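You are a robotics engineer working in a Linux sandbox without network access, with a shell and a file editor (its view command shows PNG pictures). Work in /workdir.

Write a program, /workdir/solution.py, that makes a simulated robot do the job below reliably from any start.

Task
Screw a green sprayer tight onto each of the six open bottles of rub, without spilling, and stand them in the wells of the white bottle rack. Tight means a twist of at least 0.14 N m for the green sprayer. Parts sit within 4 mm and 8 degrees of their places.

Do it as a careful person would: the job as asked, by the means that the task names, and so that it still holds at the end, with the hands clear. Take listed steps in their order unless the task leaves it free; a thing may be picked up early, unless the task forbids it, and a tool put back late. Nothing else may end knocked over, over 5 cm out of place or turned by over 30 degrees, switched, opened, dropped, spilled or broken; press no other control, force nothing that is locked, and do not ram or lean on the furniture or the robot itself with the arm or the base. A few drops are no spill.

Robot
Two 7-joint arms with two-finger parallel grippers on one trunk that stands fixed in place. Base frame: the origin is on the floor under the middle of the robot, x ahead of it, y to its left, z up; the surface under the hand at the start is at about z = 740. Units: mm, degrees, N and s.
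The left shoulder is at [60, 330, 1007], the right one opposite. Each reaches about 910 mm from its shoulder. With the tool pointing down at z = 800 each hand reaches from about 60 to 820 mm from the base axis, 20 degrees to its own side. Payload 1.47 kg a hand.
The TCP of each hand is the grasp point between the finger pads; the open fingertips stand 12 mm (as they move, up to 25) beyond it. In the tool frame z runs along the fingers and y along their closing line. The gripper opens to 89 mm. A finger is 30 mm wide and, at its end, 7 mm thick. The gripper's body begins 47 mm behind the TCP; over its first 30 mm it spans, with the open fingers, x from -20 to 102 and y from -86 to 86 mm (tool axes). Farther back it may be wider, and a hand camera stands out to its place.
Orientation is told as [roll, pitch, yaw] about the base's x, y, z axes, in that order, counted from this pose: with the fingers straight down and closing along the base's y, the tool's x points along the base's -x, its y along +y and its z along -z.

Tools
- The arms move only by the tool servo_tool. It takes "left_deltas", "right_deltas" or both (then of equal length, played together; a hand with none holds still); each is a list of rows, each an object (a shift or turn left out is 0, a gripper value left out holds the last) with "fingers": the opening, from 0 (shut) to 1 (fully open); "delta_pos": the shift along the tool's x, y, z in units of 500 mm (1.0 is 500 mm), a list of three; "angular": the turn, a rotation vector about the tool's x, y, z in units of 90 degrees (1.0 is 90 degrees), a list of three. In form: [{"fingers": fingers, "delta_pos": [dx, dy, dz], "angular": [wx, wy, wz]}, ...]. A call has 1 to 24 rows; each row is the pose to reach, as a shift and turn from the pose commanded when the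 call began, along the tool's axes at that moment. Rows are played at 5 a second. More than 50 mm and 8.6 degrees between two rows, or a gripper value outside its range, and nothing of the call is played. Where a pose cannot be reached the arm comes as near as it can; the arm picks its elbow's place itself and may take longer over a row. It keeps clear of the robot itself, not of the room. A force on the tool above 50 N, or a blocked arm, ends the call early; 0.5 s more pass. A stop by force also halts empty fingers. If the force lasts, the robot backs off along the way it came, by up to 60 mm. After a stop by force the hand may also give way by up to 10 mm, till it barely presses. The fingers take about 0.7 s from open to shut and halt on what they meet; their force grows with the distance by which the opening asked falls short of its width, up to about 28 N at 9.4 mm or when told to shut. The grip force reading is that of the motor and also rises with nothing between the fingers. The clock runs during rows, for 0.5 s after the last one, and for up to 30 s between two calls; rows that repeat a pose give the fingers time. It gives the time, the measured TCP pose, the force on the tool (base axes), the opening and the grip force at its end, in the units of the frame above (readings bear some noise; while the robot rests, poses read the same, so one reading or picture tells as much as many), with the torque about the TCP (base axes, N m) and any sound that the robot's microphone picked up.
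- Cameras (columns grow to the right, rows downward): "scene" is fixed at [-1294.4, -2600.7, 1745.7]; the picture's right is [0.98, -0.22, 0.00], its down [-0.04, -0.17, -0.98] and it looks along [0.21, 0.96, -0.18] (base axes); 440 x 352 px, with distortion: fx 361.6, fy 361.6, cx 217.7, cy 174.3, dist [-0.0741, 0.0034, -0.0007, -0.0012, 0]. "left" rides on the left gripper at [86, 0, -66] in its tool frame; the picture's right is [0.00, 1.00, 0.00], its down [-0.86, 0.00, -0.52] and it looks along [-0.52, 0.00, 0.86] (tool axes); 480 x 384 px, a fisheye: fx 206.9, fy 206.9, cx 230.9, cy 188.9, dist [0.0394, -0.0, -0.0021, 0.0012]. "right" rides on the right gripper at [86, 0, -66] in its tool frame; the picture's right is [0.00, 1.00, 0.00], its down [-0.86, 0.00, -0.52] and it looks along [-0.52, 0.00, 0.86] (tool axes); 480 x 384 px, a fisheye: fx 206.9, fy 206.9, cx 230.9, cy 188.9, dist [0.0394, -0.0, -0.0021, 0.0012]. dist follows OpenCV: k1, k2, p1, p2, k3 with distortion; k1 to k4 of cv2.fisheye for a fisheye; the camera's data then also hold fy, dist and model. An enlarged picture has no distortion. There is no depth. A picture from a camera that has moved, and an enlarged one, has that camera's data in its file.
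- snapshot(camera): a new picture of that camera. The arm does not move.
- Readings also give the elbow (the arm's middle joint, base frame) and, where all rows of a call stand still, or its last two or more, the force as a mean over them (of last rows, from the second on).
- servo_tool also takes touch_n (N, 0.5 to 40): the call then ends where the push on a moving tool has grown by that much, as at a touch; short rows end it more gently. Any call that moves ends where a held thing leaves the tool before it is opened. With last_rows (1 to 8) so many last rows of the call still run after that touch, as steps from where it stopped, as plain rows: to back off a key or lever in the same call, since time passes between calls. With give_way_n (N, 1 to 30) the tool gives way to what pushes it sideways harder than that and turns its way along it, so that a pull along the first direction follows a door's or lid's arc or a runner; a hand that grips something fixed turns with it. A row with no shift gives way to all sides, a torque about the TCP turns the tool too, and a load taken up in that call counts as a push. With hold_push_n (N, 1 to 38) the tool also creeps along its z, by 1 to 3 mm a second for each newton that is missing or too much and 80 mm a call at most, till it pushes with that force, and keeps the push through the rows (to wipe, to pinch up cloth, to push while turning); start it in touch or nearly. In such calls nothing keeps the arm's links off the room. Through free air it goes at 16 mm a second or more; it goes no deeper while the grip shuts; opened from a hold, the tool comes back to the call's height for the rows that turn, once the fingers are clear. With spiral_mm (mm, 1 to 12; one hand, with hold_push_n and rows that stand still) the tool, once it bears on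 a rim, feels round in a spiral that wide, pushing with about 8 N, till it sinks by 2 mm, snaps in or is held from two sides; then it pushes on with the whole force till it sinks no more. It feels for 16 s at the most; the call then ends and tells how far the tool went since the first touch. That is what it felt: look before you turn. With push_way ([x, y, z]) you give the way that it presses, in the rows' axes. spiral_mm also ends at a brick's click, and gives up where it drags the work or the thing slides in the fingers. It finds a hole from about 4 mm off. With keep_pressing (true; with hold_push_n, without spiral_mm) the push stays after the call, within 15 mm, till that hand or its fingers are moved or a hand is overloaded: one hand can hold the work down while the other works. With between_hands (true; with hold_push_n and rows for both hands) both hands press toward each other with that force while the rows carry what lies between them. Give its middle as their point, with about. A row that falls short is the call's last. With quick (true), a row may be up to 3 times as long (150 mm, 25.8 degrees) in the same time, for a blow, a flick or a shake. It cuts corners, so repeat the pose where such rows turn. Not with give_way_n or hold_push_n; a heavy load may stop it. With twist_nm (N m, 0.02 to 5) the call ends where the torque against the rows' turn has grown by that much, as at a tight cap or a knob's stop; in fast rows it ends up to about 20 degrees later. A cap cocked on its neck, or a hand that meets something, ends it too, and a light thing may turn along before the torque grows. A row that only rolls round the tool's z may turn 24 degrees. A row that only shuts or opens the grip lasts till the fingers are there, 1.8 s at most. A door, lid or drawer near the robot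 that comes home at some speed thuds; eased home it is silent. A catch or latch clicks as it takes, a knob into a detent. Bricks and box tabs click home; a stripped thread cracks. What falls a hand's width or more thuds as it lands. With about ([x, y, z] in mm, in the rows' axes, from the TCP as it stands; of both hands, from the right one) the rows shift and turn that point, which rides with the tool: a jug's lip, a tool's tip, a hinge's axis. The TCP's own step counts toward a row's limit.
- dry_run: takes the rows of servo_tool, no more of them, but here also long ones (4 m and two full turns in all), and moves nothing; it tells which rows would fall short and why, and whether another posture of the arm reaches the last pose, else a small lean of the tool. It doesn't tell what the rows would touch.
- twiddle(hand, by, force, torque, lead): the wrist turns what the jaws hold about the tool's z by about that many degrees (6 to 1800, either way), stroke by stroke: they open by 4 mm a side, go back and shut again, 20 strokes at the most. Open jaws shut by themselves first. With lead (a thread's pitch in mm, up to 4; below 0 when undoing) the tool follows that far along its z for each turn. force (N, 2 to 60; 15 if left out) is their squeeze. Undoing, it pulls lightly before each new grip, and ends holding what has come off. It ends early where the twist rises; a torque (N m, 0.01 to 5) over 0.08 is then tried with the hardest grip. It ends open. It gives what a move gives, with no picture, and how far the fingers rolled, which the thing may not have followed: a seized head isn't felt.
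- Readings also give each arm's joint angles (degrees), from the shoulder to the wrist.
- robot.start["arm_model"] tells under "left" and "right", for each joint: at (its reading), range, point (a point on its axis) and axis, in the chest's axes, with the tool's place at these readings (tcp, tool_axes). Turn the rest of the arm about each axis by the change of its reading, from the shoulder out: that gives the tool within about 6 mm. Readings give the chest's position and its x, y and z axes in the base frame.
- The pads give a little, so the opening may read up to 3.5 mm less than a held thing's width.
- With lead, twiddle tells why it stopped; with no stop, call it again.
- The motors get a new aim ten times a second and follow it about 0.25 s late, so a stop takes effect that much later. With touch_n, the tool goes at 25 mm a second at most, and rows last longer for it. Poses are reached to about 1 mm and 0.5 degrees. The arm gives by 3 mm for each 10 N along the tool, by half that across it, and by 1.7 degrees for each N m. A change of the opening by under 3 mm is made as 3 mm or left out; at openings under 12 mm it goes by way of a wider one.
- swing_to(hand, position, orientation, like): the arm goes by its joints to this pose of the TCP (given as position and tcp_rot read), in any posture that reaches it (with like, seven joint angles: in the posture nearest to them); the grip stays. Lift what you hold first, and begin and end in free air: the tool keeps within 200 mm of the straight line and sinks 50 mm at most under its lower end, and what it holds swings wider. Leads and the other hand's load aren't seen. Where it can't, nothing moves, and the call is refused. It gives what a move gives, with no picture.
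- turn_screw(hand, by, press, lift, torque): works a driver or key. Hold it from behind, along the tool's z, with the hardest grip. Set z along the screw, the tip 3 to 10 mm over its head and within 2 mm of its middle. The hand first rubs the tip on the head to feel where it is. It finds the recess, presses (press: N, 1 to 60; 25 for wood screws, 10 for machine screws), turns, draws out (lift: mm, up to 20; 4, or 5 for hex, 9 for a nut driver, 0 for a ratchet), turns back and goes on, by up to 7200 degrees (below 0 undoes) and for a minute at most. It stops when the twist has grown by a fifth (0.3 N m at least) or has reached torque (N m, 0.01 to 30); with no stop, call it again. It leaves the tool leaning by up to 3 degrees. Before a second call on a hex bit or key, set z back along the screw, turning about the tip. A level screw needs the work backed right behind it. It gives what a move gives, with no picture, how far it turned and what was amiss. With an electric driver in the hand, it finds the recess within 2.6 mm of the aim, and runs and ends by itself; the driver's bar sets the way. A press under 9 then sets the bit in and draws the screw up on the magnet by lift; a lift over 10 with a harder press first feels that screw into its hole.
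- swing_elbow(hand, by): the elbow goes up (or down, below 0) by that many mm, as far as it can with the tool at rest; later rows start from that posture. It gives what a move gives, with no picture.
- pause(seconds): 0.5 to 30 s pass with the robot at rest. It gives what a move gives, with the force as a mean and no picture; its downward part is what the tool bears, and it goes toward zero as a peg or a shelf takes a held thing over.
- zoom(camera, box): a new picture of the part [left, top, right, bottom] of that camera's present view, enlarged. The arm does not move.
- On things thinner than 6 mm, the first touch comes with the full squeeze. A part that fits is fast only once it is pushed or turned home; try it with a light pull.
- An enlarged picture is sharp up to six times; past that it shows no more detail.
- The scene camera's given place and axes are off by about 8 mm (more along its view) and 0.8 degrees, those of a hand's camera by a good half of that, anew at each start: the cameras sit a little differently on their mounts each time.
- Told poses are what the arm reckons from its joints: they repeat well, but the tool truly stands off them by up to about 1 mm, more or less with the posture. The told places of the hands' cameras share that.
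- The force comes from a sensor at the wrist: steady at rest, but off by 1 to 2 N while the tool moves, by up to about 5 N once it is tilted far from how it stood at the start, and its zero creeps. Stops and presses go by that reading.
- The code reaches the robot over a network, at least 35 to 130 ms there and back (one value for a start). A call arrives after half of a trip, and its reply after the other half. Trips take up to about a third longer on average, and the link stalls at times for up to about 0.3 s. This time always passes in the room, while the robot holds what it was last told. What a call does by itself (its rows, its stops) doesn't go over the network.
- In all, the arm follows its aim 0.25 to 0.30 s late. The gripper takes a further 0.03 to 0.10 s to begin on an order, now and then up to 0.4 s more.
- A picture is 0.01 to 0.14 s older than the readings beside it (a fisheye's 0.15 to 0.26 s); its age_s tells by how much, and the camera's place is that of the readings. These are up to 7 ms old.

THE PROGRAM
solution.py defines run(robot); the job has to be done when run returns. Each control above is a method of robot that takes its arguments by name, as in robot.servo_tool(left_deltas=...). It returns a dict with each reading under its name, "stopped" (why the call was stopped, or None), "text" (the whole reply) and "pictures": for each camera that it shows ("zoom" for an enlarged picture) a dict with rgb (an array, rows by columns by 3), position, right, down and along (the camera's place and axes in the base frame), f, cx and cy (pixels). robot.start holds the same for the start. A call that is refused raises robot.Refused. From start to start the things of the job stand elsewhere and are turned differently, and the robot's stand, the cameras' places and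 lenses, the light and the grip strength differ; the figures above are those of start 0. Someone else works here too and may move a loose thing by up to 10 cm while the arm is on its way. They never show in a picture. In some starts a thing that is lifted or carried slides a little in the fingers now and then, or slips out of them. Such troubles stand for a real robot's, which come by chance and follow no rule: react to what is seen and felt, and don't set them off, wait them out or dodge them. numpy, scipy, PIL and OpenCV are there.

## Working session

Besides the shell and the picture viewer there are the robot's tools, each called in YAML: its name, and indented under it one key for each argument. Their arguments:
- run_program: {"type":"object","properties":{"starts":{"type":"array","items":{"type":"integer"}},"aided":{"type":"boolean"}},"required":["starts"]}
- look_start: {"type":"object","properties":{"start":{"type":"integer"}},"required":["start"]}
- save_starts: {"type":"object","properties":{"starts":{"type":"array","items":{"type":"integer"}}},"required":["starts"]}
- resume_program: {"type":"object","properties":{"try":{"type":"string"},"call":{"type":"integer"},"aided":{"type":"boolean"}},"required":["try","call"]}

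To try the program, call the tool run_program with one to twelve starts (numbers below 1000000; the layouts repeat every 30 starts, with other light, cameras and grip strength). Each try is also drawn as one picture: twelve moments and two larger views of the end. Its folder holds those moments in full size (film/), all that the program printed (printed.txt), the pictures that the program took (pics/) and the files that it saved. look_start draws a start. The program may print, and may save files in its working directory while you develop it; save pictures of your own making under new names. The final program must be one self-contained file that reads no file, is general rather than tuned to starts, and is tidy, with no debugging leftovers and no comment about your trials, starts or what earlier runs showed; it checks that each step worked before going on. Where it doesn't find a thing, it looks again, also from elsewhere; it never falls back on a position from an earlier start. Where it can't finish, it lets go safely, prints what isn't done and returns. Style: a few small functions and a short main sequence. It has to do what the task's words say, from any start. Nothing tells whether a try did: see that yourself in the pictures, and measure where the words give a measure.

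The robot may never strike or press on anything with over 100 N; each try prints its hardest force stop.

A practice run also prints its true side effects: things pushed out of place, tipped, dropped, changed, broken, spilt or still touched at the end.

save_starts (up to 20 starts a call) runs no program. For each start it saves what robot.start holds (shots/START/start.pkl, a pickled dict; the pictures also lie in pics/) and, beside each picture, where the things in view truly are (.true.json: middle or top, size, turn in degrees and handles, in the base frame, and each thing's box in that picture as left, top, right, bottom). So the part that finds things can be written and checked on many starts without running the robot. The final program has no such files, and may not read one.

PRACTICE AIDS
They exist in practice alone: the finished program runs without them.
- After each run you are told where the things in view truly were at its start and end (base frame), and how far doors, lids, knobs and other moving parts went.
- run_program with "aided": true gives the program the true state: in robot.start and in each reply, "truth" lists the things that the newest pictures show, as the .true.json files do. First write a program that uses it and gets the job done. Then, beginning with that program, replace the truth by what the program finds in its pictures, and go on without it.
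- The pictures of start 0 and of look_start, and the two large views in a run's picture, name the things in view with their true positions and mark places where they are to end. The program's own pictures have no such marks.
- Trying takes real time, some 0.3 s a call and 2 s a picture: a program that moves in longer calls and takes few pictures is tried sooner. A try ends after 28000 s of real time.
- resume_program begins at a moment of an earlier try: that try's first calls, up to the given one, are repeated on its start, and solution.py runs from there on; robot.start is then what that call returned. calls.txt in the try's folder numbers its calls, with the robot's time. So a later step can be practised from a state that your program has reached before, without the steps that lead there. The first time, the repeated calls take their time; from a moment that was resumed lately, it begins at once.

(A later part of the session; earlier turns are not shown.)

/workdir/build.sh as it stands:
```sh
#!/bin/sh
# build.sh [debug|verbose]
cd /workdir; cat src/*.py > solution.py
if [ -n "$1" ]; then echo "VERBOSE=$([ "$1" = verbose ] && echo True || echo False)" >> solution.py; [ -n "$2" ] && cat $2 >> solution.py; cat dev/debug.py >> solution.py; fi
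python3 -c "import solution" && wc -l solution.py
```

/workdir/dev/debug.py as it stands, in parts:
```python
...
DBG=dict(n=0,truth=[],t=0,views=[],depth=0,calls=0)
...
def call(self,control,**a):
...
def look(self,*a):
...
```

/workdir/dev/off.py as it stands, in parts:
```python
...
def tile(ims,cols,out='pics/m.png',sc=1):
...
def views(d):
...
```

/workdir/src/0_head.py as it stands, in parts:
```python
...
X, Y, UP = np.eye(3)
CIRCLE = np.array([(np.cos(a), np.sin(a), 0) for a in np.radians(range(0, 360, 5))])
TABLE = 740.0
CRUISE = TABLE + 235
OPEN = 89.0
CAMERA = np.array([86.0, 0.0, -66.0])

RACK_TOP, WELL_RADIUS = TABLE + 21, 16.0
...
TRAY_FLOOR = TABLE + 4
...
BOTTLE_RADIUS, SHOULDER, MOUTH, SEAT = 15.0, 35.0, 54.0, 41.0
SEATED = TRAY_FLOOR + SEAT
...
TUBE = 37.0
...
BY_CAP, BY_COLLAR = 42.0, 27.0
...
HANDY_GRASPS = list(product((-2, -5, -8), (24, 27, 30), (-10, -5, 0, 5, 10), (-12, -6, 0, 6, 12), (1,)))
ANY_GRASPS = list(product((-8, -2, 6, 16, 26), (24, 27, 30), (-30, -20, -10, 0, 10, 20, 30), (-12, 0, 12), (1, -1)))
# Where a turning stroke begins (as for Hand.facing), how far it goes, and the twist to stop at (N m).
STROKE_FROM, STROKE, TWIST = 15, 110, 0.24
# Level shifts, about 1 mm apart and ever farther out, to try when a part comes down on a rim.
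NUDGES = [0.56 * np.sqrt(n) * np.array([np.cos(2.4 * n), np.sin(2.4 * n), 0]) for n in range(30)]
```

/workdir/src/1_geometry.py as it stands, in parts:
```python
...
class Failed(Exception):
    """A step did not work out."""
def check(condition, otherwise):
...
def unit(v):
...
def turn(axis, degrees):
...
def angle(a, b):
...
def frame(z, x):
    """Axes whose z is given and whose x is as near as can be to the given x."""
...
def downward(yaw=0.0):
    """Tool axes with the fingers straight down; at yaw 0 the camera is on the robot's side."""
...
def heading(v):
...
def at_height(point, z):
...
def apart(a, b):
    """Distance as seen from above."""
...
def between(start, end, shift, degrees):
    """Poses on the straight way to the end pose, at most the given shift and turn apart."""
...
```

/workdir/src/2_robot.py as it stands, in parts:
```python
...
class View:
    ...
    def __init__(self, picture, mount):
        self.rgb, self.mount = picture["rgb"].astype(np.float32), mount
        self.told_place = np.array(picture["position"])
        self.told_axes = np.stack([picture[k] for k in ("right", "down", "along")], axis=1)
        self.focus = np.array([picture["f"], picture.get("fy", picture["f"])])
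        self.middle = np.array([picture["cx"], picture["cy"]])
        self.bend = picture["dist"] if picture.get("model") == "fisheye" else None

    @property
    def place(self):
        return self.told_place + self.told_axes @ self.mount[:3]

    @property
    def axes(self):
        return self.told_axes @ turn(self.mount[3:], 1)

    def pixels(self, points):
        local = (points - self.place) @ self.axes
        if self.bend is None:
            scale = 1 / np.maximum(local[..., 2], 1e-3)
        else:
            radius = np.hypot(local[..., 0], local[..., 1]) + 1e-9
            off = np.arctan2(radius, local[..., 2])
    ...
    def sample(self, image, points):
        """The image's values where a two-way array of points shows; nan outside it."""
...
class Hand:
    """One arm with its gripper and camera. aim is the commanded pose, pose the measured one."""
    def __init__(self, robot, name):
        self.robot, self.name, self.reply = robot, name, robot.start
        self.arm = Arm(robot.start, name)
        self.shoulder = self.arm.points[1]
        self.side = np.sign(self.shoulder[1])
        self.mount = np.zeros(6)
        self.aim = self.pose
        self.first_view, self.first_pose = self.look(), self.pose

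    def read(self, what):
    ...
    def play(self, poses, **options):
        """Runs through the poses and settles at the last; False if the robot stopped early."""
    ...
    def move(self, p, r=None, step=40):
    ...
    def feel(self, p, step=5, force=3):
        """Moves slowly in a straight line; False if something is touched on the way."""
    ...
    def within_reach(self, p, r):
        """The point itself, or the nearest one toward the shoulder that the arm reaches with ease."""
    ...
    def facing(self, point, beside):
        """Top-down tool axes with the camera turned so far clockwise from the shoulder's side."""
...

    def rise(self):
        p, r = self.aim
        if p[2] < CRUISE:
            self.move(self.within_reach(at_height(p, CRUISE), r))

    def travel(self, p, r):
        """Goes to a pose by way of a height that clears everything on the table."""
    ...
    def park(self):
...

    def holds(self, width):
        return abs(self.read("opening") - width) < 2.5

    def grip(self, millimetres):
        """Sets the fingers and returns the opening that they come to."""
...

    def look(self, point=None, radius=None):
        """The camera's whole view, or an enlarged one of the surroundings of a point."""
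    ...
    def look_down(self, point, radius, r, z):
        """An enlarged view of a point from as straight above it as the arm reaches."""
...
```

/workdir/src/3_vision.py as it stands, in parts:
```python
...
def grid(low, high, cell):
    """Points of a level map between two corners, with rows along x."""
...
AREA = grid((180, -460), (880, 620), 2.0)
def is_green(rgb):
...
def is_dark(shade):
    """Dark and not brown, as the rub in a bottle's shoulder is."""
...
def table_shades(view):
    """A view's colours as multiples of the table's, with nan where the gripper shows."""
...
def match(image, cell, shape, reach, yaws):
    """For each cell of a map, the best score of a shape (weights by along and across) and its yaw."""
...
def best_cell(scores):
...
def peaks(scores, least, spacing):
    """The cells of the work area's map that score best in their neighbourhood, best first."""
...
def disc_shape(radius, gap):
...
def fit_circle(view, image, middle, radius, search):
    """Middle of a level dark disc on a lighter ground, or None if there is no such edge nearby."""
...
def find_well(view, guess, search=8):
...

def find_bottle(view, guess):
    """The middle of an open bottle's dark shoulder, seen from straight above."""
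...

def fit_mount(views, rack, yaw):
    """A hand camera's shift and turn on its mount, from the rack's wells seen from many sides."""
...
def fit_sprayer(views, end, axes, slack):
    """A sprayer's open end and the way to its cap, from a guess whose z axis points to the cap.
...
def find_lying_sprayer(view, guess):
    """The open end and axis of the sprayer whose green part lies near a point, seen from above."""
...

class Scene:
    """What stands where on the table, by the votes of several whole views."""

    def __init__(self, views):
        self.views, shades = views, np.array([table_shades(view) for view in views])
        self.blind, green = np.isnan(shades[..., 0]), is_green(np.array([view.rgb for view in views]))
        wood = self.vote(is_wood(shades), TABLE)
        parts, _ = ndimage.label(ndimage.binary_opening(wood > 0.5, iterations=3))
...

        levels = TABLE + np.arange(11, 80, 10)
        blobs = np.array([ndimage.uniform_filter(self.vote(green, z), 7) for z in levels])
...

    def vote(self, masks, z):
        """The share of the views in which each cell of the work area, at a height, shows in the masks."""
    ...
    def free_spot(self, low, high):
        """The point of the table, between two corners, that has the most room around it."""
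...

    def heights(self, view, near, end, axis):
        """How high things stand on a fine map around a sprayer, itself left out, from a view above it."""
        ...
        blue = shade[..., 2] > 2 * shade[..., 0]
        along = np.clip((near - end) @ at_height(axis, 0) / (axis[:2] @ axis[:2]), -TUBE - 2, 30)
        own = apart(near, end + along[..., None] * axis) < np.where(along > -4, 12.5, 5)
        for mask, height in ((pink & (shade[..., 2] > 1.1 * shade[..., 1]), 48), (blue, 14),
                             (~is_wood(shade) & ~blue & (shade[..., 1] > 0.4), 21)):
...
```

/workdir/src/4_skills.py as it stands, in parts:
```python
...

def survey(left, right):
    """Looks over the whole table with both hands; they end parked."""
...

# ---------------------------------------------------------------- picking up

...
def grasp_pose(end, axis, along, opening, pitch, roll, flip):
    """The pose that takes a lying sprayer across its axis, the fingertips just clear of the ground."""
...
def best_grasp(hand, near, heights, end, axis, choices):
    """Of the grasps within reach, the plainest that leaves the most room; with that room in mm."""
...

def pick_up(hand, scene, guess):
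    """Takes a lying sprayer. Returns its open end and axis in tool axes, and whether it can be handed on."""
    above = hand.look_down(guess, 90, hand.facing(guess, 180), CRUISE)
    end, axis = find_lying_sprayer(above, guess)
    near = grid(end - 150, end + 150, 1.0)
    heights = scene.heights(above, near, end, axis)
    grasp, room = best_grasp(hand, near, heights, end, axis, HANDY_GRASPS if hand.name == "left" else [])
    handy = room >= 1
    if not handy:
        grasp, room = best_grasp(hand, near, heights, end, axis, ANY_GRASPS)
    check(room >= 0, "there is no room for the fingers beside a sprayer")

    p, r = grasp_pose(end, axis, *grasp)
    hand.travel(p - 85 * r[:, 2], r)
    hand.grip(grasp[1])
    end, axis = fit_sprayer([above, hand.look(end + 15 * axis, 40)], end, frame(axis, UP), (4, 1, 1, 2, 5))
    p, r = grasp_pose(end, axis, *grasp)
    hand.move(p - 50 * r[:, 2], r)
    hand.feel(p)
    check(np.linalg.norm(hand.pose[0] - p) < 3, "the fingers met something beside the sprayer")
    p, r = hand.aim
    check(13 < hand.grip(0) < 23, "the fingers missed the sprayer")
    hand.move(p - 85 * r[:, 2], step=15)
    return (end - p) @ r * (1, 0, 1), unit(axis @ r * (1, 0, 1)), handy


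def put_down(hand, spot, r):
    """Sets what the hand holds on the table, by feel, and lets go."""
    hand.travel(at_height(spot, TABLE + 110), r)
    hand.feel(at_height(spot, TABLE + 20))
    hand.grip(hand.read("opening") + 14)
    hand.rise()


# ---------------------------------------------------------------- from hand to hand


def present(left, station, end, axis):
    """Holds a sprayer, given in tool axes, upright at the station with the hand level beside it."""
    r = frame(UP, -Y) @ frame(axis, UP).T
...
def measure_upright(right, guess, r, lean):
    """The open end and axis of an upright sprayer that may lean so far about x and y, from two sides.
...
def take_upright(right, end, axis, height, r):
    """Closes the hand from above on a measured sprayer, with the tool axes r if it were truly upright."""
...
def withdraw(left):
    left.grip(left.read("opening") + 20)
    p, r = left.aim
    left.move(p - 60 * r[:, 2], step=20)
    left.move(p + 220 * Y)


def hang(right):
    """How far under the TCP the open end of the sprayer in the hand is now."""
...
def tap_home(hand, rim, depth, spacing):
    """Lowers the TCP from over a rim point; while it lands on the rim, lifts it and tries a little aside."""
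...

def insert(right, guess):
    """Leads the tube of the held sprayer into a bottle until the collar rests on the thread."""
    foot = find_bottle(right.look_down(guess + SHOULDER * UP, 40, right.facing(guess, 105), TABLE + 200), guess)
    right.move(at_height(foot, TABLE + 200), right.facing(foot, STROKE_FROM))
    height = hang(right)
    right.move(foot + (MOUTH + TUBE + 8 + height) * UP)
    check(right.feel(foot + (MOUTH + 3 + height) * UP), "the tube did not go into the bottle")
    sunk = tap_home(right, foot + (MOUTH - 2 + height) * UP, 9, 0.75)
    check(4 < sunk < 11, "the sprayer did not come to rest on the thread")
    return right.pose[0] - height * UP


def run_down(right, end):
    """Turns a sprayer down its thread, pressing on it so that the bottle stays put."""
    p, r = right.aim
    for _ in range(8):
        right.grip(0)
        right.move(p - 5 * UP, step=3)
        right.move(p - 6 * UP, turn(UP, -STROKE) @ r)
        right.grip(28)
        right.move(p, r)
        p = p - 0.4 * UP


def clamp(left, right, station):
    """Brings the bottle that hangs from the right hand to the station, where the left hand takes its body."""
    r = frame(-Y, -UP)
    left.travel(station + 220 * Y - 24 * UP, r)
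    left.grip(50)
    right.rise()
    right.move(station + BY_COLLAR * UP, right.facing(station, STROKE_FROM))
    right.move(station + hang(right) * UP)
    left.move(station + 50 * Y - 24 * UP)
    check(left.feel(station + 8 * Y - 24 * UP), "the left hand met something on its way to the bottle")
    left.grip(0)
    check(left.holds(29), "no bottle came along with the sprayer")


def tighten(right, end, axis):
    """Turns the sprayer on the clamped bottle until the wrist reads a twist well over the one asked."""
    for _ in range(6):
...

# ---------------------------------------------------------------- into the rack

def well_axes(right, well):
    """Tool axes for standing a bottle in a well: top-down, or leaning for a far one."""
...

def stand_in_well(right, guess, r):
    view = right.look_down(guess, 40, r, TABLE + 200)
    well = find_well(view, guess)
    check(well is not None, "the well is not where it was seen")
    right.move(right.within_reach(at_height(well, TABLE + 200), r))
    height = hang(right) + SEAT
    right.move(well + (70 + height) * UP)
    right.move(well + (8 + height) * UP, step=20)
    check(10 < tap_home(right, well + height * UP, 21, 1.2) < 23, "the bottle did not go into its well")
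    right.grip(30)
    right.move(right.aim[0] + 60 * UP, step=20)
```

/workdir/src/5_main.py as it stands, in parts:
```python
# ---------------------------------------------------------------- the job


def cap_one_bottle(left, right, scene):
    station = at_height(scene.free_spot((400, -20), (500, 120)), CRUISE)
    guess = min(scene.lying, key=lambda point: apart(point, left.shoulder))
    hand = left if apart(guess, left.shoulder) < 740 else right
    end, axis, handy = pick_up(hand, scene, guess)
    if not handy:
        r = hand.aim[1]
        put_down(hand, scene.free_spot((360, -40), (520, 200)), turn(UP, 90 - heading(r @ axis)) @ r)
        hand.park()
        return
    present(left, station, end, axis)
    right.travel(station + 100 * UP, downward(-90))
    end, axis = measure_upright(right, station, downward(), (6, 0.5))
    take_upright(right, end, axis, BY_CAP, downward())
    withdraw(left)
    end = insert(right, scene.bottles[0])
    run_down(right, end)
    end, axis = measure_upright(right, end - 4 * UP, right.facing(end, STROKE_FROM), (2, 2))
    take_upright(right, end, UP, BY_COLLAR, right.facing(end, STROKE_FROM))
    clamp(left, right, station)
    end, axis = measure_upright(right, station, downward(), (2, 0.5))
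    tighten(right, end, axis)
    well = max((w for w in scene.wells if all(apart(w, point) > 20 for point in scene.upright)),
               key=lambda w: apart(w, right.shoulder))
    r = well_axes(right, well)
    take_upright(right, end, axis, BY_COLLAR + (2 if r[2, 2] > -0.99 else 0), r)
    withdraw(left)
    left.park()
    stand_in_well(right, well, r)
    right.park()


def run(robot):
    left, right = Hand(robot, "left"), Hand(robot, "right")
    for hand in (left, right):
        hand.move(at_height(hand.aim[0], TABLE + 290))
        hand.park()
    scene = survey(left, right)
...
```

```bash
cd /workdir; ls runs/021_start3/pics/*.png | wc -l; ls -l --time-style=full-iso runs/021_start3/pics/ | awk '{print $7,$9}' | grep png | awk 'NR%8==1' | head -20; awk '{print $4}' runs/021_start3/calls.txt | sort | uniq -c; for r in runs/01[3-9]* runs/02*; do echo $r $(stat -c %y $r/printed.txt | cut -c12-19) $(tail -1 $r/calls.txt); done
```

```text
133
00:00:00.000000000 000_left.png
00:00:00.000000000 017_right.png
00:00:00.000000000 043_zoom.png
00:00:00.000000000 069_zoom.png
00:00:00.000000000 117_zoom.png
00:00:00.000000000 233_right.png
00:00:00.000000000 253_zoom.png
00:00:00.000000000 349_zoom.png
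00:00:00.000000000 402_right.png
00:00:00.000000000 435_zoom.png
00:00:00.000000000 544_zoom.png
00:00:00.000000000 572_left.png
00:00:00.000000000 663_zoom.png
00:00:00.000000000 724_right.png
00:00:00.000000000 744_zoom.png
00:00:00.000000000 841_zoom.png
00:00:00.000000000 888_left.png
    561 servo_tool
     50 snapshot
    144 swing_to
     80 zoom
runs/013_start0 21:35:45 119 132.8 s swing_to
runs/013_start2 21:35:47 119 138.8 s swing_to
runs/013_start23 21:35:47 114 140.6 s swing_to
runs/013_start4 21:35:50 119 143.9 s swing_to
runs/014_start1 21:52:04 103 144.8 s servo_tool
runs/014_start4 21:51:13 112 157.7 s servo_tool
runs/015_start18 21:54:28 112 156.5 s servo_tool
runs/015_start23 21:53:27 115 153.7 s servo_tool
runs/015_start25 21:53:27 112 150.2 s servo_tool
runs/015_start7 21:53:27 115 169.2 s servo_tool
runs/016_start3 22:11:57 89 157.4 s servo_tool
runs/017_start3 22:15:15 67 122.2 s servo_tool
runs/018_start3 22:19:00 127 198.8 s servo_tool
runs/019_start3 22:25:56 151 281.0 s snapshot
runs/020_start3 23:01:34 158 215.4 s zoom
runs/021_start3 23:45:35 835 1462.6 s zoom
runs/022_start3 23:57:32 188 324.9 s servo_tool
```

```bash
cd /workdir
cat > dev/x4.py <<'EOF'
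def run(robot):
    import time; t=time.time()
    R=Hand(robot,'right'); L=Hand(robot,'left'); DBG['verbose']=True
    R.move(R.aim[0]+50*UP); L.grip(60); L.call('pause',seconds=2); print(L.reply['text'][-300:]); print('real',time.time()-t)
    withdraw(L); L.park(); R.travel(np.array([400,50,1030.]),downward()); R.look(); 
    c=[t for t in DBG['truth'] if 'bottle of' in t['name']]; b=min(c,key=lambda t:apart(t['centre'],[400,76])); print(b); print('real',time.time()-t)
    b=np.array(b['centre']); R.look_down(b,90,R.facing(b,180),CRUISE); print([(t['name'],t['centre'],t.get('tilt')) for t in DBG['truth'] if apart(t['centre'],b)<40]); print('real',time.time()-t)
EOF
./build.sh debug dev/x4.py
```

```text
915 solution.py
```

resume_program:
  try: "021_start3"
  call: 166
  aided: true

```text
start 3: the program ran to its end; ended at 318 s after 14 calls; force stops 0; side effects: none; picture: runs/023_start3/film.png
truly, at the start (base frame, mm): white bottle rack middle [530.0, 43.0, 750.0], turned -89.0 degrees; open bottle of rub middle [441.0, -167.0, 771.0], turned -46.0 degrees; open bottle of rub middle [501.0, -170.0, 771.0], turned 1.0 degrees; open bottle of rub middle [561.0, -173.0, 771.0], turned 48.0 degrees; open bottle of rub middle [444.0, -109.0, 771.0], turned 95.0 degrees; open bottle of rub middle [504.0, -112.0, 771.0], turned 142.0 degrees; open bottle of rub middle [564.0, -115.0, 771.0], turned -171.0 degrees; green sprayer middle [472.0, 274.0, 752.0], turned 102.0 degrees; green sprayer middle [423.0, 139.0, 752.0], turned 163.0 degrees; green sprayer middle [434.0, 2.0, 752.0], turned 51.0 degrees; green sprayer middle [663.0, 329.0, 752.0], turned 74.0 degrees; green sprayer middle [564.0, 362.0, 752.0], turned -139.0 degrees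; green sprayer middle [646.0, 48.0, 752.0], turned 31.0 degrees; pink sprayer holder middle [555.0, 245.0, 764.0], turned -90.0 degrees; small blue tray middle [502.0, -141.0, 747.0], turned -93.0 degrees; capping leaflet middle [784.0, 24.0, 873.0], turned -82.0 degrees
truly, at the end (base frame, mm): white bottle rack middle [530.0, 43.0, 750.0], turned -89.0 degrees; open bottle of rub middle [441.0, -167.0, 771.0], turned -46.0 degrees; open bottle of rub middle [399.0, 76.0, 767.0], turned -56.0 degrees; open bottle of rub middle [561.0, -173.0, 771.0], turned 48.0 degrees; open bottle of rub middle [444.0, -109.0, 771.0], turned 95.0 degrees; open bottle of rub middle [504.0, -112.0, 771.0], turned 142.0 degrees; open bottle of rub middle [564.0, -115.0, 771.0], turned -171.0 degrees; green sprayer middle [472.0, 274.0, 752.0], turned 102.0 degrees; green sprayer middle [399.0, 76.0, 781.0], turned -44.0 degrees; green sprayer middle [434.0, 2.0, 752.0], turned 51.0 degrees; green sprayer middle [646.0, 48.0, 752.0], turned 31.0 degrees; small blue tray middle [503.0, -141.0, 747.0], turned -93.0 degrees; pink sprayer holder middle [555.0, 245.0, 764.0], turned -90.0 degrees; drip pan middle [589.0, 535.0, 750.0], turned -90.0 degrees
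      c3 right [399.1, 76.2, 1051.5] F [-0.2, -0.3, 0.4] M [0.05, -0.03, 0.0] op 30.1 oMz 0.09
      c4 left servo_tool stop:  ['heard: thud'] [400.2, 84.4, 950.9] F [-0.6, -0.4, -0.2] op 60.0
      c4 left [400.2, 84.4, 950.9] F [-0.6, -0.4, -0.2] M [-0.02, -0.02, 0.1] op 60.0 oMz 0.0

right_grip_force: 0.1
right_joint angles: [38.4, 9.7, 13.1, 91.7, -2.4, 78.4, -163.2]
right_elbow: [131.0, -259.0, 1287.1]
left joints allow a turn about the tool's z of: [200.0, -140.0]
chest position: [-0.1, -0.0, 1006.9]
chest axes: [[1.0, 0.0, 0.0], [0.0, 1.0, 0.0], [0.0, 0.0, 1.0]]
heard: thud
real 3.8690273761749268
      c6 left [400.2, 84.4, 950.9] F [-0.6, -0.4, 0.1] M [0.0, -0.01, 0.11] op 80.0 oMz 0.0
      c7 left [399.8, 144.4, 951.2] F [-0.4, -0.5, -0.1] M [-0.01, -0.02, 0.07] op 80.0 oMz 0.01
      c8 left [399.6, 304.3, 951.4] F [-0.3, -0.5, 0.2] M [0.02, -0.02, 0.06] op 80.0 oMz 0.01
      c9 left [399.8, 304.3, 975.2] F [-0.5, -0.1, -0.1] M [-0.02, -0.02, 0.08] op 80.0 oMz 0.01
{'name': 'open bottle of rub', 'centre': [399.0, 76.0, 767.0], 'size': [30.0, 30.0, 54.0], 'yaw': -56.0, 'tilt': 0, 'foot_top_z': [740.0, 794.0]}
real 9.28980016708374
[('open bottle of rub', [399.0, 76.0, 767.0], 0), ('green sprayer', [399.0, 76.0, 781.0], 0)]
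real 11.243085861206055
```

```bash
cd /workdir; python3 - <<'EOF'
exec(open('dev/off.py').read())
V=views('023_start3'); ks=list(V)[-2:]
tile([V[k].rgb for k in ks],2)
EOF
```

```text
(no output)
```

View /workdir/pics/m.png

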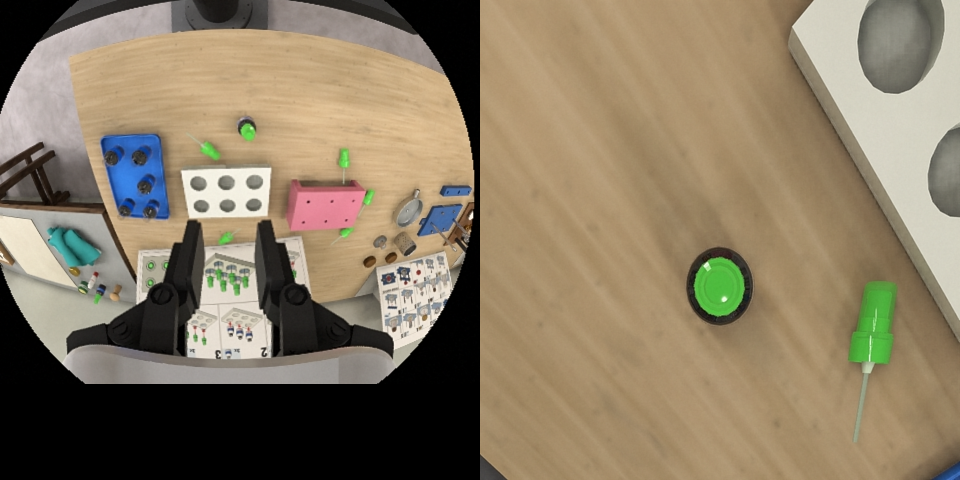

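```bash
cd /workdir; python3 - <<'EOF'
exec(open('dev/off.py').read())
V=views('021_start3'); print('L',V[64].mount.round(4).tolist(),'R',V[93].mount.round(4).tolist())
open('dev/mount3.py','w').write('ML=%s\nMR=%s\n'%(V[64].mount.round(4).tolist(),V[93].mount.round(4).tolist()))
EOF
cat dev/mount3.py > dev/x5.py; cat >> dev/x5.py <<'EOF'
def run(robot):
    R=Hand(robot,'right'); L=Hand(robot,'left'); L.mount[:]=ML; R.mount[:]=MR
    R.move(R.aim[0]+50*UP); R.park()
    put_down(L,np.array([380,60,0.]),downward(60)); 
    for k in range(2):
        L.look(); b=min([t for t in DBG['truth'] if 'green' in t['name']],key=lambda t:apart(t['centre'],[380,60])); print(b)
        b=np.array(b['centre']); L.look_down(b,90,L.facing(b,180),CRUISE)
    L.park()
    for b in ([439.7,-166],[560,-171.6],[442.7,-108],[503.7,-110.7],[563.2,-113.7]):
        f=np.array([*b,744.]); R.travel(f+(MOUTH+TUBE+12+BY_CAP)*UP,R.facing(f,STROKE_FROM)); R.grip(16); R.look(f+SHOULDER*UP,40)
    sc=survey(L,R)
EOF
./build.sh debug dev/x5.py
```

```text
L [-0.3499, 2.3242, 4.4128, 0.2679, 0.4986, 0.6161] R [1.3705, -1.0895, 4.9517, 0.0231, -0.151, -0.0843]
921 solution.py
```

resume_program:
  try: "021_start3"
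  call: 166
  aided: true

```text
start 3: the program ran to its end; ended at 387 s after 62 calls; force stops 0; side effects: none; picture: runs/024_start3/film.png
truly, at the start (base frame, mm): white bottle rack middle [530.0, 43.0, 750.0], turned -89.0 degrees; open bottle of rub middle [441.0, -167.0, 771.0], turned -46.0 degrees; open bottle of rub middle [501.0, -170.0, 771.0], turned 1.0 degrees; open bottle of rub middle [561.0, -173.0, 771.0], turned 48.0 degrees; open bottle of rub middle [444.0, -109.0, 771.0], turned 95.0 degrees; open bottle of rub middle [504.0, -112.0, 771.0], turned 142.0 degrees; open bottle of rub middle [564.0, -115.0, 771.0], turned -171.0 degrees; green sprayer middle [472.0, 274.0, 752.0], turned 102.0 degrees; green sprayer middle [423.0, 139.0, 752.0], turned 163.0 degrees; green sprayer middle [434.0, 2.0, 752.0], turned 51.0 degrees; green sprayer middle [663.0, 329.0, 752.0], turned 74.0 degrees; green sprayer middle [564.0, 362.0, 752.0], turned -139.0 degrees; green sprayer middle [646.0, 48.0, 752.0], turned 31.0 degrees; pink sprayer holder middle [555.0, 245.0, 764.0], turned -90.0 degrees; small blue tray middle [502.0, -141.0, 747.0], turned -93.0 degrees; capping leaflet middle [784.0, 24.0, 873.0], turned -82.0 degrees
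truly, at the end (base frame, mm): white bottle rack middle [530.0, 43.0, 750.0], turned -89.0 degrees; open bottle of rub middle [441.0, -167.0, 771.0], turned -46.0 degrees; open bottle of rub middle [386.0, 65.0, 755.0], turned 150.0 degrees; open bottle of rub middle [561.0, -173.0, 771.0], turned 48.0 degrees; open bottle of rub middle [444.0, -109.0, 771.0], turned 95.0 degrees; open bottle of rub middle [504.0, -112.0, 771.0], turned 142.0 degrees; open bottle of rub middle [564.0, -115.0, 771.0], turned -171.0 degrees; green sprayer middle [472.0, 274.0, 752.0], turned 102.0 degrees; green sprayer middle [394.0, 78.0, 755.0], turned 150.0 degrees; green sprayer middle [434.0, 2.0, 752.0], turned 51.0 degrees; green sprayer middle [663.0, 329.0, 752.0], turned 74.0 degrees; green sprayer middle [564.0, 362.0, 752.0], turned -139.0 degrees; green sprayer middle [646.0, 48.0, 752.0], turned 31.0 degrees; pink sprayer holder middle [555.0, 245.0, 764.0], turned -90.0 degrees; drip pan middle [589.0, 535.0, 750.0], turned -90.0 degrees; small blue tray middle [503.0, -141.0, 747.0], turned -93.0 degrees
      c10 left servo_tool stop: stopped in row 19 (left hand): the force on the tool changed by as much as was asked; the   [380.2, 60.5, 764.9] F [-0.7, 0.0, 0.9] op 29.1
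  c5-12 t318 put_down -> None
{'name': 'green sprayer', 'centre': [394.0, 78.0, 755.0], 'size': [20.0, 20.0, 72.0], 'yaw': 150.0, 'tilt': 90, 'foot_top_z': [741.0, 769.0]}
{'name': 'green sprayer', 'centre': [394.0, 78.0, 755.0], 'size': [20.0, 20.0, 72.0], 'yaw': 150.0, 'tilt': 90, 'foot_top_z': [741.0, 769.0]}
  c43-62 t387 survey -> Scene(rack [530.  44.] b5 lying [[458, 272, 751], [658, 38, 751], [654, 340, 751], [444, 12, 751], [402, 92, 751], [550, 366, 751]] up [])
```

```bash
cd /workdir; python3 - <<'EOF'
exec(open('dev/off.py').read())
V=views('024_start3'); ks=[k for k in V if V[k].bend is None]; print(ks, list(V))
tile([V[k].rgb for k in ks[1:]],3,sc=.8)
EOF
```

```text
[15, 18, 23, 28, 33, 38, 43] [1, 2, 13, 15, 16, 18, 23, 28, 33, 38, 43, 46, 48, 50, 52, 55, 57, 59, 61]
```

View /workdir/pics/m.png

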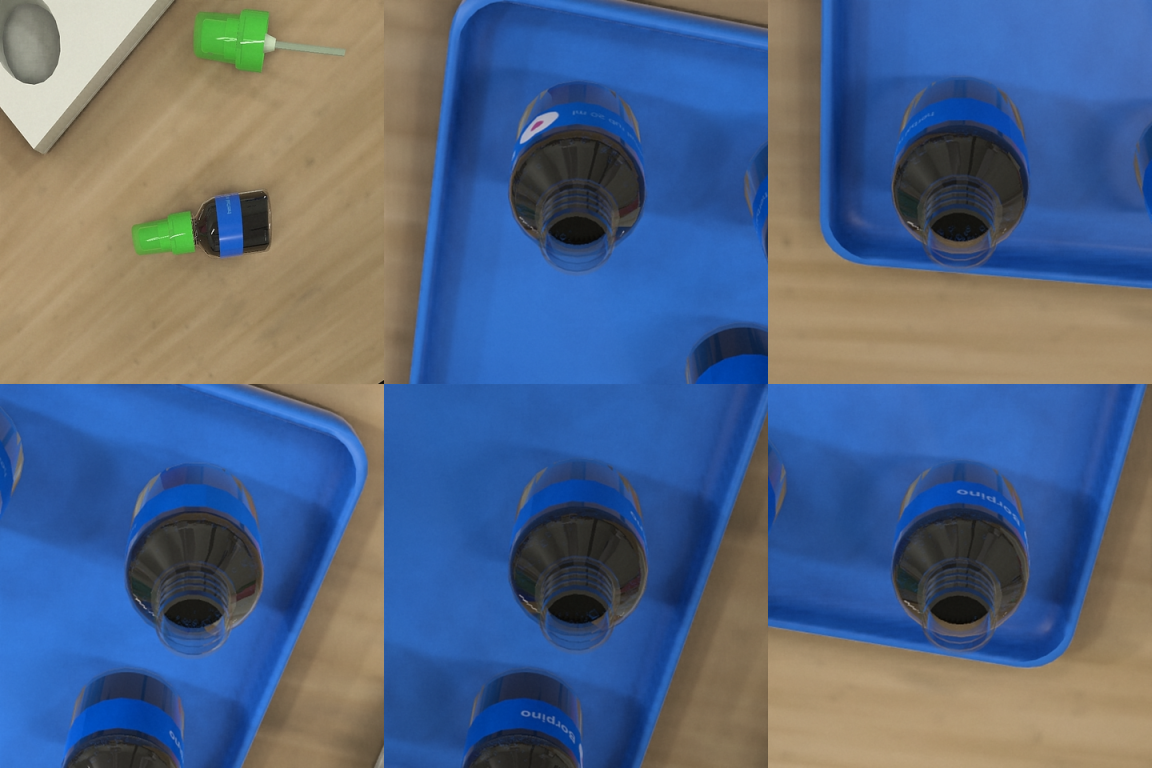

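```bash
cd /workdir; python3 - <<'EOF'
def sub(path, old, new):
    s=open(path).read(); assert s.count(old)==1,(path,old,s.count(old)); open(path,'w').write(s.replace(old,new))
def cut(path, a, b, new):
    s=open(path).read(); i=s.index(a); j=s.index(b,i) if b else len(s); open(path,'w').write(s[:i]+new+s[j:])
H,R,V,S,M='src/0_head.py','src/2_robot.py','src/3_vision.py','src/4_skills.py','src/5_main.py'
cut(H,"# Where a turning stroke","# Level shifts",'''BOTTLE_GRASPS = list(product((-24, -28), (36, 40, 44), (-10, 0, 10), (-12, 0, 12), (1,)))
# Where a turning stroke begins (as for Hand.facing), and the twist to tighten to (N m).
STROKE_FROM, TWIST = 15, 0.2
''')
sub(R,'''    def rise(self):
        p, r = self.aim
        if p[2] < CRUISE:
            self.move(self.within_reach(at_height(p, CRUISE), r))
''','''    def rise(self, z=CRUISE):
        p, r = self.aim
        if p[2] < z:
            self.move(self.within_reach(at_height(p, z), r))
''')
sub(R,'''    def holds(self, width):
        return abs(self.read("opening") - width) < 2.5
''','''    @property
    def holding(self):
        return self.read("grip_force") > 5 and self.read("opening") > 10

    def holds(self, width):
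        return self.holding and abs(self.read("opening") - width) < 2
''')
sub(R,'''    def look(self, point=None''','''    def let_go(self, by=12):
        self.grip(min(self.read("opening") + by, OPEN))

    def look(self, point=None''')
cut(V,"def find_bottle(","def fit_mount(",'''def dark_disc(view, foot):
    """Where the dark shoulder of a bottle shows, within 10 mm of over a guess at its foot."""
    near = grid(foot - 35, foot + 35, 1.0) + (foot[2] + SHOULDER) * UP
    darkness = -np.log(np.nan_to_num(view.sample(view.rgb.max(axis=2), near), nan=100) + 5)
    scores, _ = match(darkness, 1, disc_shape(14, 2), 22, [0])
    cell = best_cell(np.where(apart(near, foot) < 10, scores, -np.inf))
    check(scores[cell] > 0.3, "the bottle is not where it was seen")
    return near[cell]


def find_bottle(view, guess):
    """The foot of an open bottle, in the tray or on the table, seen from straight above."""
    middle = fit_circle(view, view.rgb.max(axis=2), dark_disc(view, guess), BOTTLE_RADIUS, 6)
    check(middle is not None, "the bottle's outline doesn't fit")
    check(not is_green(view.sample(view.rgb, middle[None, None])).any(), "the bottle is not open")
    ground = view.sample(view.rgb, at_height(middle, TABLE) + 22 * CIRCLE[None])
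    return at_height(middle, TABLE if np.mean(ground[..., 0] > 1.2 * ground[..., 2]) > 0.7 else TRAY_FLOOR)


''')
sub(V,'''class Scene:
    """What stands where on the table, by the votes of several whole views."""

    def __init__(self, views):
        self.views, shades = views, np.array([table_shades(view) for view in views])
        self.blind, green = np.isnan(shades[..., 0]), is_green(np.array([view.rgb for view in views]))
''','''def on_a_bottle(view, end, axis):
    """Whether a bottle's dark body lies behind the open end of a lying sprayer."""
    behind = end + grid((-9, 5), (10, 38), 1.0) @ np.array([np.cross(axis, UP), -axis, UP])
    return np.mean(view.sample(is_dark(table_shades(view)), behind) > 0.5) > 0.3


class Scene:
    """What stands where on the table, by the votes of several whole views."""

    def __init__(self):
        self.surveys, self.tried = 0, []

    def update(self, views):
        self.views, shades = views, np.array([table_shades(view) for view in views])
        self.blind, green = np.isnan(shades[..., 0]), is_green(np.array([view.rgb for view in views]))
''')
cut(V,"        levels = TABLE + np.arange(11, 80, 10)","    def vote(",'''        tall = np.minimum(*[ndimage.uniform_filter(self.vote(green, SEATED + up), 7) for up in (6, 26)])
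        self.upright = [AREA[cell] + SEATED * UP for cell in peaks(tall * covered, 0.5, 28)]
        self.bottles = [b for b in self.bottles if all(apart(b, point) > 20 for point in self.upright)]
        for point, (view, mask) in product(self.upright, zip(views, green)):
            outline = view.pixels(np.vstack([point + up * UP + 14 * CIRCLE for up in (-6, 42)]))
            cv2.fillConvexPoly(mask.view(np.uint8), cv2.convexHull(np.int32(outline.round())), 0)

        levels = TABLE + np.arange(11, 80, 10)
        blobs = np.array([ndimage.uniform_filter(self.vote(green, z), 7) for z in levels])
        scores = ndimage.gaussian_filter(blobs.max(axis=0), 2) * covered
        self.lying = [AREA[cell] + levels[np.argmax(blobs[:, cell[0], cell[1]] - levels / 200)] * UP
                      for cell in peaks(scores, 0.35, 22)]

    @property
    def free_wells(self):
        return [well for well in self.wells if all(apart(well, point) > 12 for point in self.upright)]

    @property
    def loose(self):
        """The upright sprayers outside the rack's wells."""
        return [point for point in self.upright if apart(self.wells, point).min() > 12]

    def tries(self, point):
        return sum(np.linalg.norm(point - other) < 15 for other in self.tried)

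    def choose(self, points, what):
        """The first of the points that have been tried least; the scene forgets the thing there."""
        check(points, f"no {what} is in view")
        chosen = min(points, key=self.tries)
        self.tried.append(chosen)
        for things in (self.bottles, self.lying, self.upright):
            things[:] = [point for point in things if point is not chosen]
        return chosen

''')
sub(V,'''    def heights(self, view, near, end, axis):''','''    def heights(self, view, near, end, axis, bottled):''')
sub(V,'''-TUBE - 2, 30)
        own = apart(near, end + along[..., None] * axis) < np.where(along > -4, 12.5, 5)
''','''-TUBE - 2, 30)
        own = apart(near, end + along[..., None] * axis) < np.where(along > -4, 12.5, 18 if bottled else 5)
''')
cut(S,"def survey(","# ---------------------------------------------------------------- picking up",'''def survey(left, right, scene):
    """Looks over the whole table with both hands, from other places each time; they end parked."""
    views, shift = [], 15 * NUDGES[scene.surveys % 6] + (TABLE + 290) * UP
    scene.surveys += 1
    for hand, (outer, inner) in ((right, (-260, -60)), (left, (340, 100))):
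        if not hand.holding:
            hand.grip(OPEN)
        for x, y, yaw in ((420, outer, -15), (420, inner, 0), (580, inner, 180), (580, outer, 180)):
            hand.travel(shift + (x, y, 0), downward(yaw))
            views.append(hand.look())
        hand.park()
    scene.update(views)


def calibrate(hand, scene):
    """Finds how the camera sits on the hand by looking at the rack from all round."""
    over, views = hand.within_reach(at_height(scene.rack, CRUISE + 100), downward()), []
    for yaw, lean in ((0, 0 * X), (-90, 0 * X), (180, 25 * X), (180, 0 * X), (180, -25 * X),
                      (90, 0 * X), (90, -25 * Y)):
        pose = at_height(over, TABLE + 190), turn(lean, 1) @ downward(yaw * hand.side)
        (hand.swing if views else hand.travel)(*pose)
        views.append(hand.look(scene.rack, 110))
    hand.park()
    for _ in range(2):
        hand.mount[:], hand.calibrated = fit_mount(views, scene.rack, scene.rack_yaw)
    check(hand.calibrated, f"the {hand.name} camera's views of the rack don't agree")
    scene.update(scene.views)


''')
sub(R,"self.mount = np.zeros(6)\n        self.aim","self.mount, self.calibrated = np.zeros(6), False\n        self.aim")
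cut(S,"def pick_up(","# ---------------------------------------------------------------- from hand to hand",'''def pick_up(hand, scene, guess):
    """Takes a lying sprayer, or the bottle that it is on.

    Returns the sprayer's open end and axis in tool axes, and whether this grasp can hand it on.
    """
    above = hand.look_down(guess, 90, hand.facing(guess, 180), CRUISE)
    end, axis = find_lying_sprayer(above, guess)
    bottled, near = on_a_bottle(above, end, axis), grid(end - 150, end + 150, 1.0)
    heights = scene.heights(above, near, end, axis, bottled)
    grasp, room = best_grasp(hand, near, heights, end, axis, BOTTLE_GRASPS if bottled else HANDY_GRASPS)
    handy = room >= 1 and hand.name == "left"
    if not handy:
        grasp, room = best_grasp(hand, near, heights, end, axis, BOTTLE_GRASPS * bottled + ANY_GRASPS)
    check(room >= 0, "there is no room for the fingers beside a sprayer")

    p, r = grasp_pose(end, axis, *grasp)
    hand.travel(p - 85 * r[:, 2], r)
    hand.grip(grasp[1])
    end, axis = fit_sprayer([above, hand.look(end + 15 * axis, 40)], end, frame(axis, UP), (4, 1, 1, 2, 5))
    p, r = grasp_pose(end, axis, *grasp)
    hand.move(p - 50 * r[:, 2], r)
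    hand.feel(p)
    check(np.linalg.norm(hand.pose[0] - p) < 3, "the fingers met something beside the sprayer")
    p, r = hand.aim
    check(hand.grip(0) > 13, "the fingers missed the sprayer")
    hand.move(p - 85 * r[:, 2], step=15)
    return (end - p) @ r * (1, 0, 1), unit(axis @ r * (1, 0, 1)), handy


def put_down(hand, scene, r):
    """Sets what the hand holds on a free part of the table, by feel, and parks."""
    spot = scene.free_spot((360, -40), (520, 200))
    hand.travel(spot + 110 * UP, r)
    hand.feel(spot + 20 * UP)
    hand.let_go()
    hand.park()


''')
sub(S,'''    left.grip(left.read("opening") + 20)
    p, r = left.aim
    left.move(p - 60 * r[:, 2], step=20)
    left.move(p + 220 * Y)
''','''    left.let_go(20)
    p, r = left.aim
    left.play([(p - back * r[:, 2], r) for back in (20, 40, 60)] + between((p - 60 * r[:, 2], r), (p + 220 * Y, r), 40, 8))
''') if False else None
sub(S,'''left.grip(left.read("opening") + 20)''','''left.let_go(20)''')
cut(S,"def insert(","# ---------------------------------------------------------------- into the rack",'''def insert(right, guess):
    """Leads the tube of the held sprayer into a bottle until the collar rests on the thread."""
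    foot = find_bottle(right.look_down(guess + SHOULDER * UP, 40, right.facing(guess, 105), TABLE + 200), guess)
    right.move(at_height(foot, TABLE + 200), right.facing(foot, STROKE_FROM))
    right.move(foot + (MOUTH + TUBE + 12 + BY_CAP) * UP)
    height = hang(right)
    check(apart(dark_disc(right.look(foot + SHOULDER * UP, 40), foot), foot) < 4, "the bottle has been moved")
    check(right.feel(foot + (MOUTH + 3 + height) * UP), "the tube did not go into the bottle")
    sunk = tap_home(right, foot + (MOUTH - 2 + height) * UP, 9, 0.75)
    check(4 < sunk < 11, "the sprayer did not come to rest on the thread")
    return right.pose[0] - height * UP


def run_down(right, end):
    """Turns a sprayer down its thread, pressing so that the bottle stays put, and takes it by its collar."""
    p, r = end + BY_CAP * UP, right.facing(end, STROKE_FROM)
    rolls = [turn(UP, -degrees) @ r for degrees in range(0, 120, 23)]
    press = 2.5 * unit(at_height(right.shoulder - p, 0)) - 5.5 * UP
    for stroke in range(5):
        top = p - 0.7 * stroke * UP
        right.grip(0)
        check(right.holds(16), "the fingers missed the sprayer's cap")
        right.play([(top + press, axes) for axes in rolls[:1] + rolls])
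        right.grip(28)
        right.play([(top, axes) for axes in rolls[::-1]])
    end, axis = measure_upright(right, end - 3 * UP, r, (2, 2))
    take_upright(right, end, UP, BY_COLLAR, r)


def clamp(left, right, station):
    """Brings the bottle that hangs from the right hand to the station, where the left hand takes its body."""
    r = frame(-Y, -UP)
    left.travel(station + 220 * Y - 24 * UP, r)
    left.grip(50)
    right.rise()
    right.move(station + BY_COLLAR * UP, right.facing(station, STROKE_FROM))
    right.move(station + hang(right) * UP)
    left.move(station + 50 * Y - 24 * UP)
    check(left.feel(station + 8 * Y - 24 * UP), "the left hand met something on its way to the bottle")
    left.grip(16)
    check(left.holds(29), "no bottle came along with the sprayer")


def tighten(right, end, axis):
    """Turns the sprayer on the clamped bottle until a fresh grip meets the full twist at once."""
    take_upright(right, end, axis, BY_COLLAR, right.facing(end, STROKE_FROM))
    p, r = right.aim
    for _ in range(14):
        right.play([(p, turn(axis, -degrees) @ r) for degrees in range(2, 46, 2)], twist_nm=TWIST)
        tight = "torque" in (right.reply["stopped"] or "") and angle(right.pose[1][:, 0], r[:, 0]) < 6
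        right.grip(30)
        if tight:
            return
        right.move(p, r)
        right.grip(0)
    raise Failed("the sprayer does not come tight")


''')
cut(S,"def stand_in_well(",None,'''def stand_in_well(right, guess, r):
    """Lowers the held bottle into a well and lets go once it stands on the well's floor."""
    well = find_well(right.look_down(guess, 40, r, TABLE + 200), guess)
    check(well is not None, "the well is not where it was seen")
    right.move(right.within_reach(at_height(well, TABLE + 200), r))
    height = hang(right) + SEAT
    right.move(well + (70 + height) * UP)
    check(right.feel(well + (4 + height) * UP), "something is in the way over the well")
    check(10 < tap_home(right, well + height * UP, 16, 1.2) < 18, "the bottle did not go into its well")
    right.grip(30)
    right.move(right.aim[0] + 60 * UP, step=20)


''')
open(M,'w').write('''# ---------------------------------------------------------------- the job


def fetch(left, right, scene, station):
    """Gets a lying sprayer into the right hand, upright. False if it could only be laid somewhere handier."""
    guess = scene.choose(scene.lying, "loose sprayer")
    hands = [hand for hand in (left, right) if apart(guess, hand.shoulder) < 760]
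    check(hands, "a sprayer lies out of reach")
    hand = hands[(scene.tries(guess) - 1) % len(hands)]
    end, axis, handy = pick_up(hand, scene, guess)
    if not handy:
        r = hand.aim[1]
        put_down(hand, scene, turn(UP, 90 - heading(r @ axis)) @ r)
        return False
    present(left, station, end, axis)
    right.travel(station + 100 * UP, downward(-90))
    end, axis = measure_upright(right, station, downward(), (6, 0.5))
    take_upright(right, end, axis, BY_COLLAR if left.holds(29) else BY_CAP, downward())
    withdraw(left)
    return True


def screw_on(right, scene):
    """Screws the held sprayer onto an open bottle, or else one that stands on its bottle already."""
    if right.holding:
        return run_down(right, insert(right, scene.choose(scene.bottles, "open bottle")))
    guess = scene.choose(scene.loose, "capped bottle")
    r = right.facing(guess, STROKE_FROM)
    right.travel(guess + 100 * UP, r)
    end, _ = measure_upright(right, guess, r, (2, 2))
    take_upright(right, end, UP, BY_CAP, r)
    run_down(right, end)


def tighten_and_rack(left, right, scene, station):
    clamp(left, right, station)
    end, axis = measure_upright(right, station, downward(), (2, 0.5))
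    tighten(right, end, axis)
    well = scene.choose(sorted(scene.free_wells, key=lambda w: -apart(w, right.shoulder)), "free well")
    r = well_axes(right, well)
    take_upright(right, end, axis, BY_COLLAR, r)
    withdraw(left)
    left.park()
    stand_in_well(right, well, r)
    scene.upright.append(well)
    right.park()


def work(left, right, scene):
    """Carries the job on from whatever the right hand holds, for as long as the scene stays true."""
    for hand in (left, right):
        if not hand.calibrated:
            calibrate(hand, scene)
    while scene.free_wells:
        station = at_height(scene.free_spot((400, -20), (500, 120)), CRUISE)
        if not (right.holding or scene.loose or fetch(left, right, scene, station)):
            return
        if not right.holds(20):
            screw_on(right, scene)
        tighten_and_rack(left, right, scene, station)


def back_off(left, right, scene, keep):
    """Parts the hands and parks them. What they hold is put down, unless the right one may keep it."""
    if left.holding or not right.holding:
        right.let_go()
    if not left.holding:
        left.let_go()
        left.move(left.aim[0] - 50 * left.aim[1][:, 2], step=20)
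    right.rise(min(right.aim[0][2] + 60, TABLE + 330))
    for hand in (right, left):
        hand.park()
    for hand in (left,) if keep else (left, right):
        if hand.holding:
            put_down(hand, scene, downward())


def run(robot):
    left, right, scene = Hand(robot, "left"), Hand(robot, "right"), Scene()
    for hand in (left, right):
        hand.rise()
        hand.move(at_height(hand.aim[0], TABLE + 290))
        hand.park()
    for attempt in range(ATTEMPTS, 0, -1):
        try:
            survey(left, right, scene)
            if not scene.free_wells:
                return print("Done: six bottles stand in the rack with their sprayers tight.")
            work(left, right, scene)
        except Failed as failure:
            print(f"Starting over, because {failure}.")
            back_off(left, right, scene, keep=attempt % 3 != 1)
    print(f"Not done: {len(scene.free_wells)} of the rack's wells are still without a capped bottle.")
''')
sub(H,"OPEN = 89.0\n","OPEN = 89.0\nATTEMPTS = 15\n")
EOF
python3 - <<'EOF'
exec(open('/workdir/dev/off.py').read())
import os; os.chdir('/workdir')
V=views('024_start3')
for k,b in zip([23,28,33,38,43],([439.7,-166],[560,-171.6],[442.7,-108],[503.7,-110.7],[563.2,-113.7])):
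    f=np.array([*b,744.]); print(dark_disc(V[k],f)-f)
    for off in ((15,0),(25,10),(0,30)):
        try: print('   ',off,dark_disc(V[k],f+[*off,0])-f-[*off,0])
        except Failed as e: print('   ',e)
e,a=find_lying_sprayer(V[18],np.array([402,92,751.])); print(e,a,on_a_bottle(V[18],e,a))
sc=Scene(); sc.update([V[k] for k in (46,48,50,52,55,57,59,61)]); near=grid(e-150,e+150,1.)
V=views('021_start3')
e,a=find_lying_sprayer(V[64],np.array([420,156,751.])); print(e,a,on_a_bottle(V[64],e,a))
for k,g in ((93,[500,-168,744.]),(245,[564,-112,744.])): print(find_bottle(V[k],np.array(g)))
whole=[k for k in V if V[k].bend is not None][2:]
for i in range(0,len(whole),8):
    t=time.time(); sc.update([V[k] for k in whole[i:i+8]]); print(round(time.time()-t,1),len(sc.bottles),[k.astype(int).tolist() for k in sc.lying],len(sc.upright),len(sc.free_wells),len(sc.loose))
EOF
```

```text
[-1.  0. 35.]
    (15, 0) [-9.  0. 35.]
    the bottle is not where it was seen
    the bottle is not where it was seen
[-2.  0. 35.]
    (15, 0) [-9.  0. 35.]
    the bottle is not where it was seen
    the bottle is not where it was seen
[-1. -1. 35.]
    (15, 0) [-9. -1. 35.]
    the bottle is not where it was seen
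    the bottle is not where it was seen
[-2. -1. 35.]
    (15, 0) [-9. -1. 35.]
    the bottle is not where it was seen
    the bottle is not where it was seen
[-2. -1. 35.]
    (15, 0) [-9. -1. 35.]
    the bottle is not where it was seen
    the bottle is not where it was seen
[395.74  80.49 752.59] [ 0.5   0.86 -0.12] True
[423.81 141.78 752.37] [-0.25  0.96 -0.13] False
[ 499.83 -169.12  744.  ]
[ 563.23 -113.65  744.  ]
2.8 6 [[458, 274, 751], [660, 42, 751], [444, 14, 751], [656, 344, 751], [420, 156, 751], [550, 368, 761]] 0 6 0
2.8 5 [[458, 272, 751], [658, 40, 751], [444, 14, 751], [654, 340, 751], [550, 368, 751]] 1 5 0
2.8 4 [[656, 40, 751], [654, 340, 751], [444, 14, 751], [550, 366, 751]] 2 4 0
2.7 3 [[658, 40, 751], [654, 342, 751], [442, 12, 751]] 3 3 0
2.7 2 [[656, 40, 751], [654, 340, 751]] 4 2 0
2.4 1 [[656, 40, 751]] 5 1 0
```

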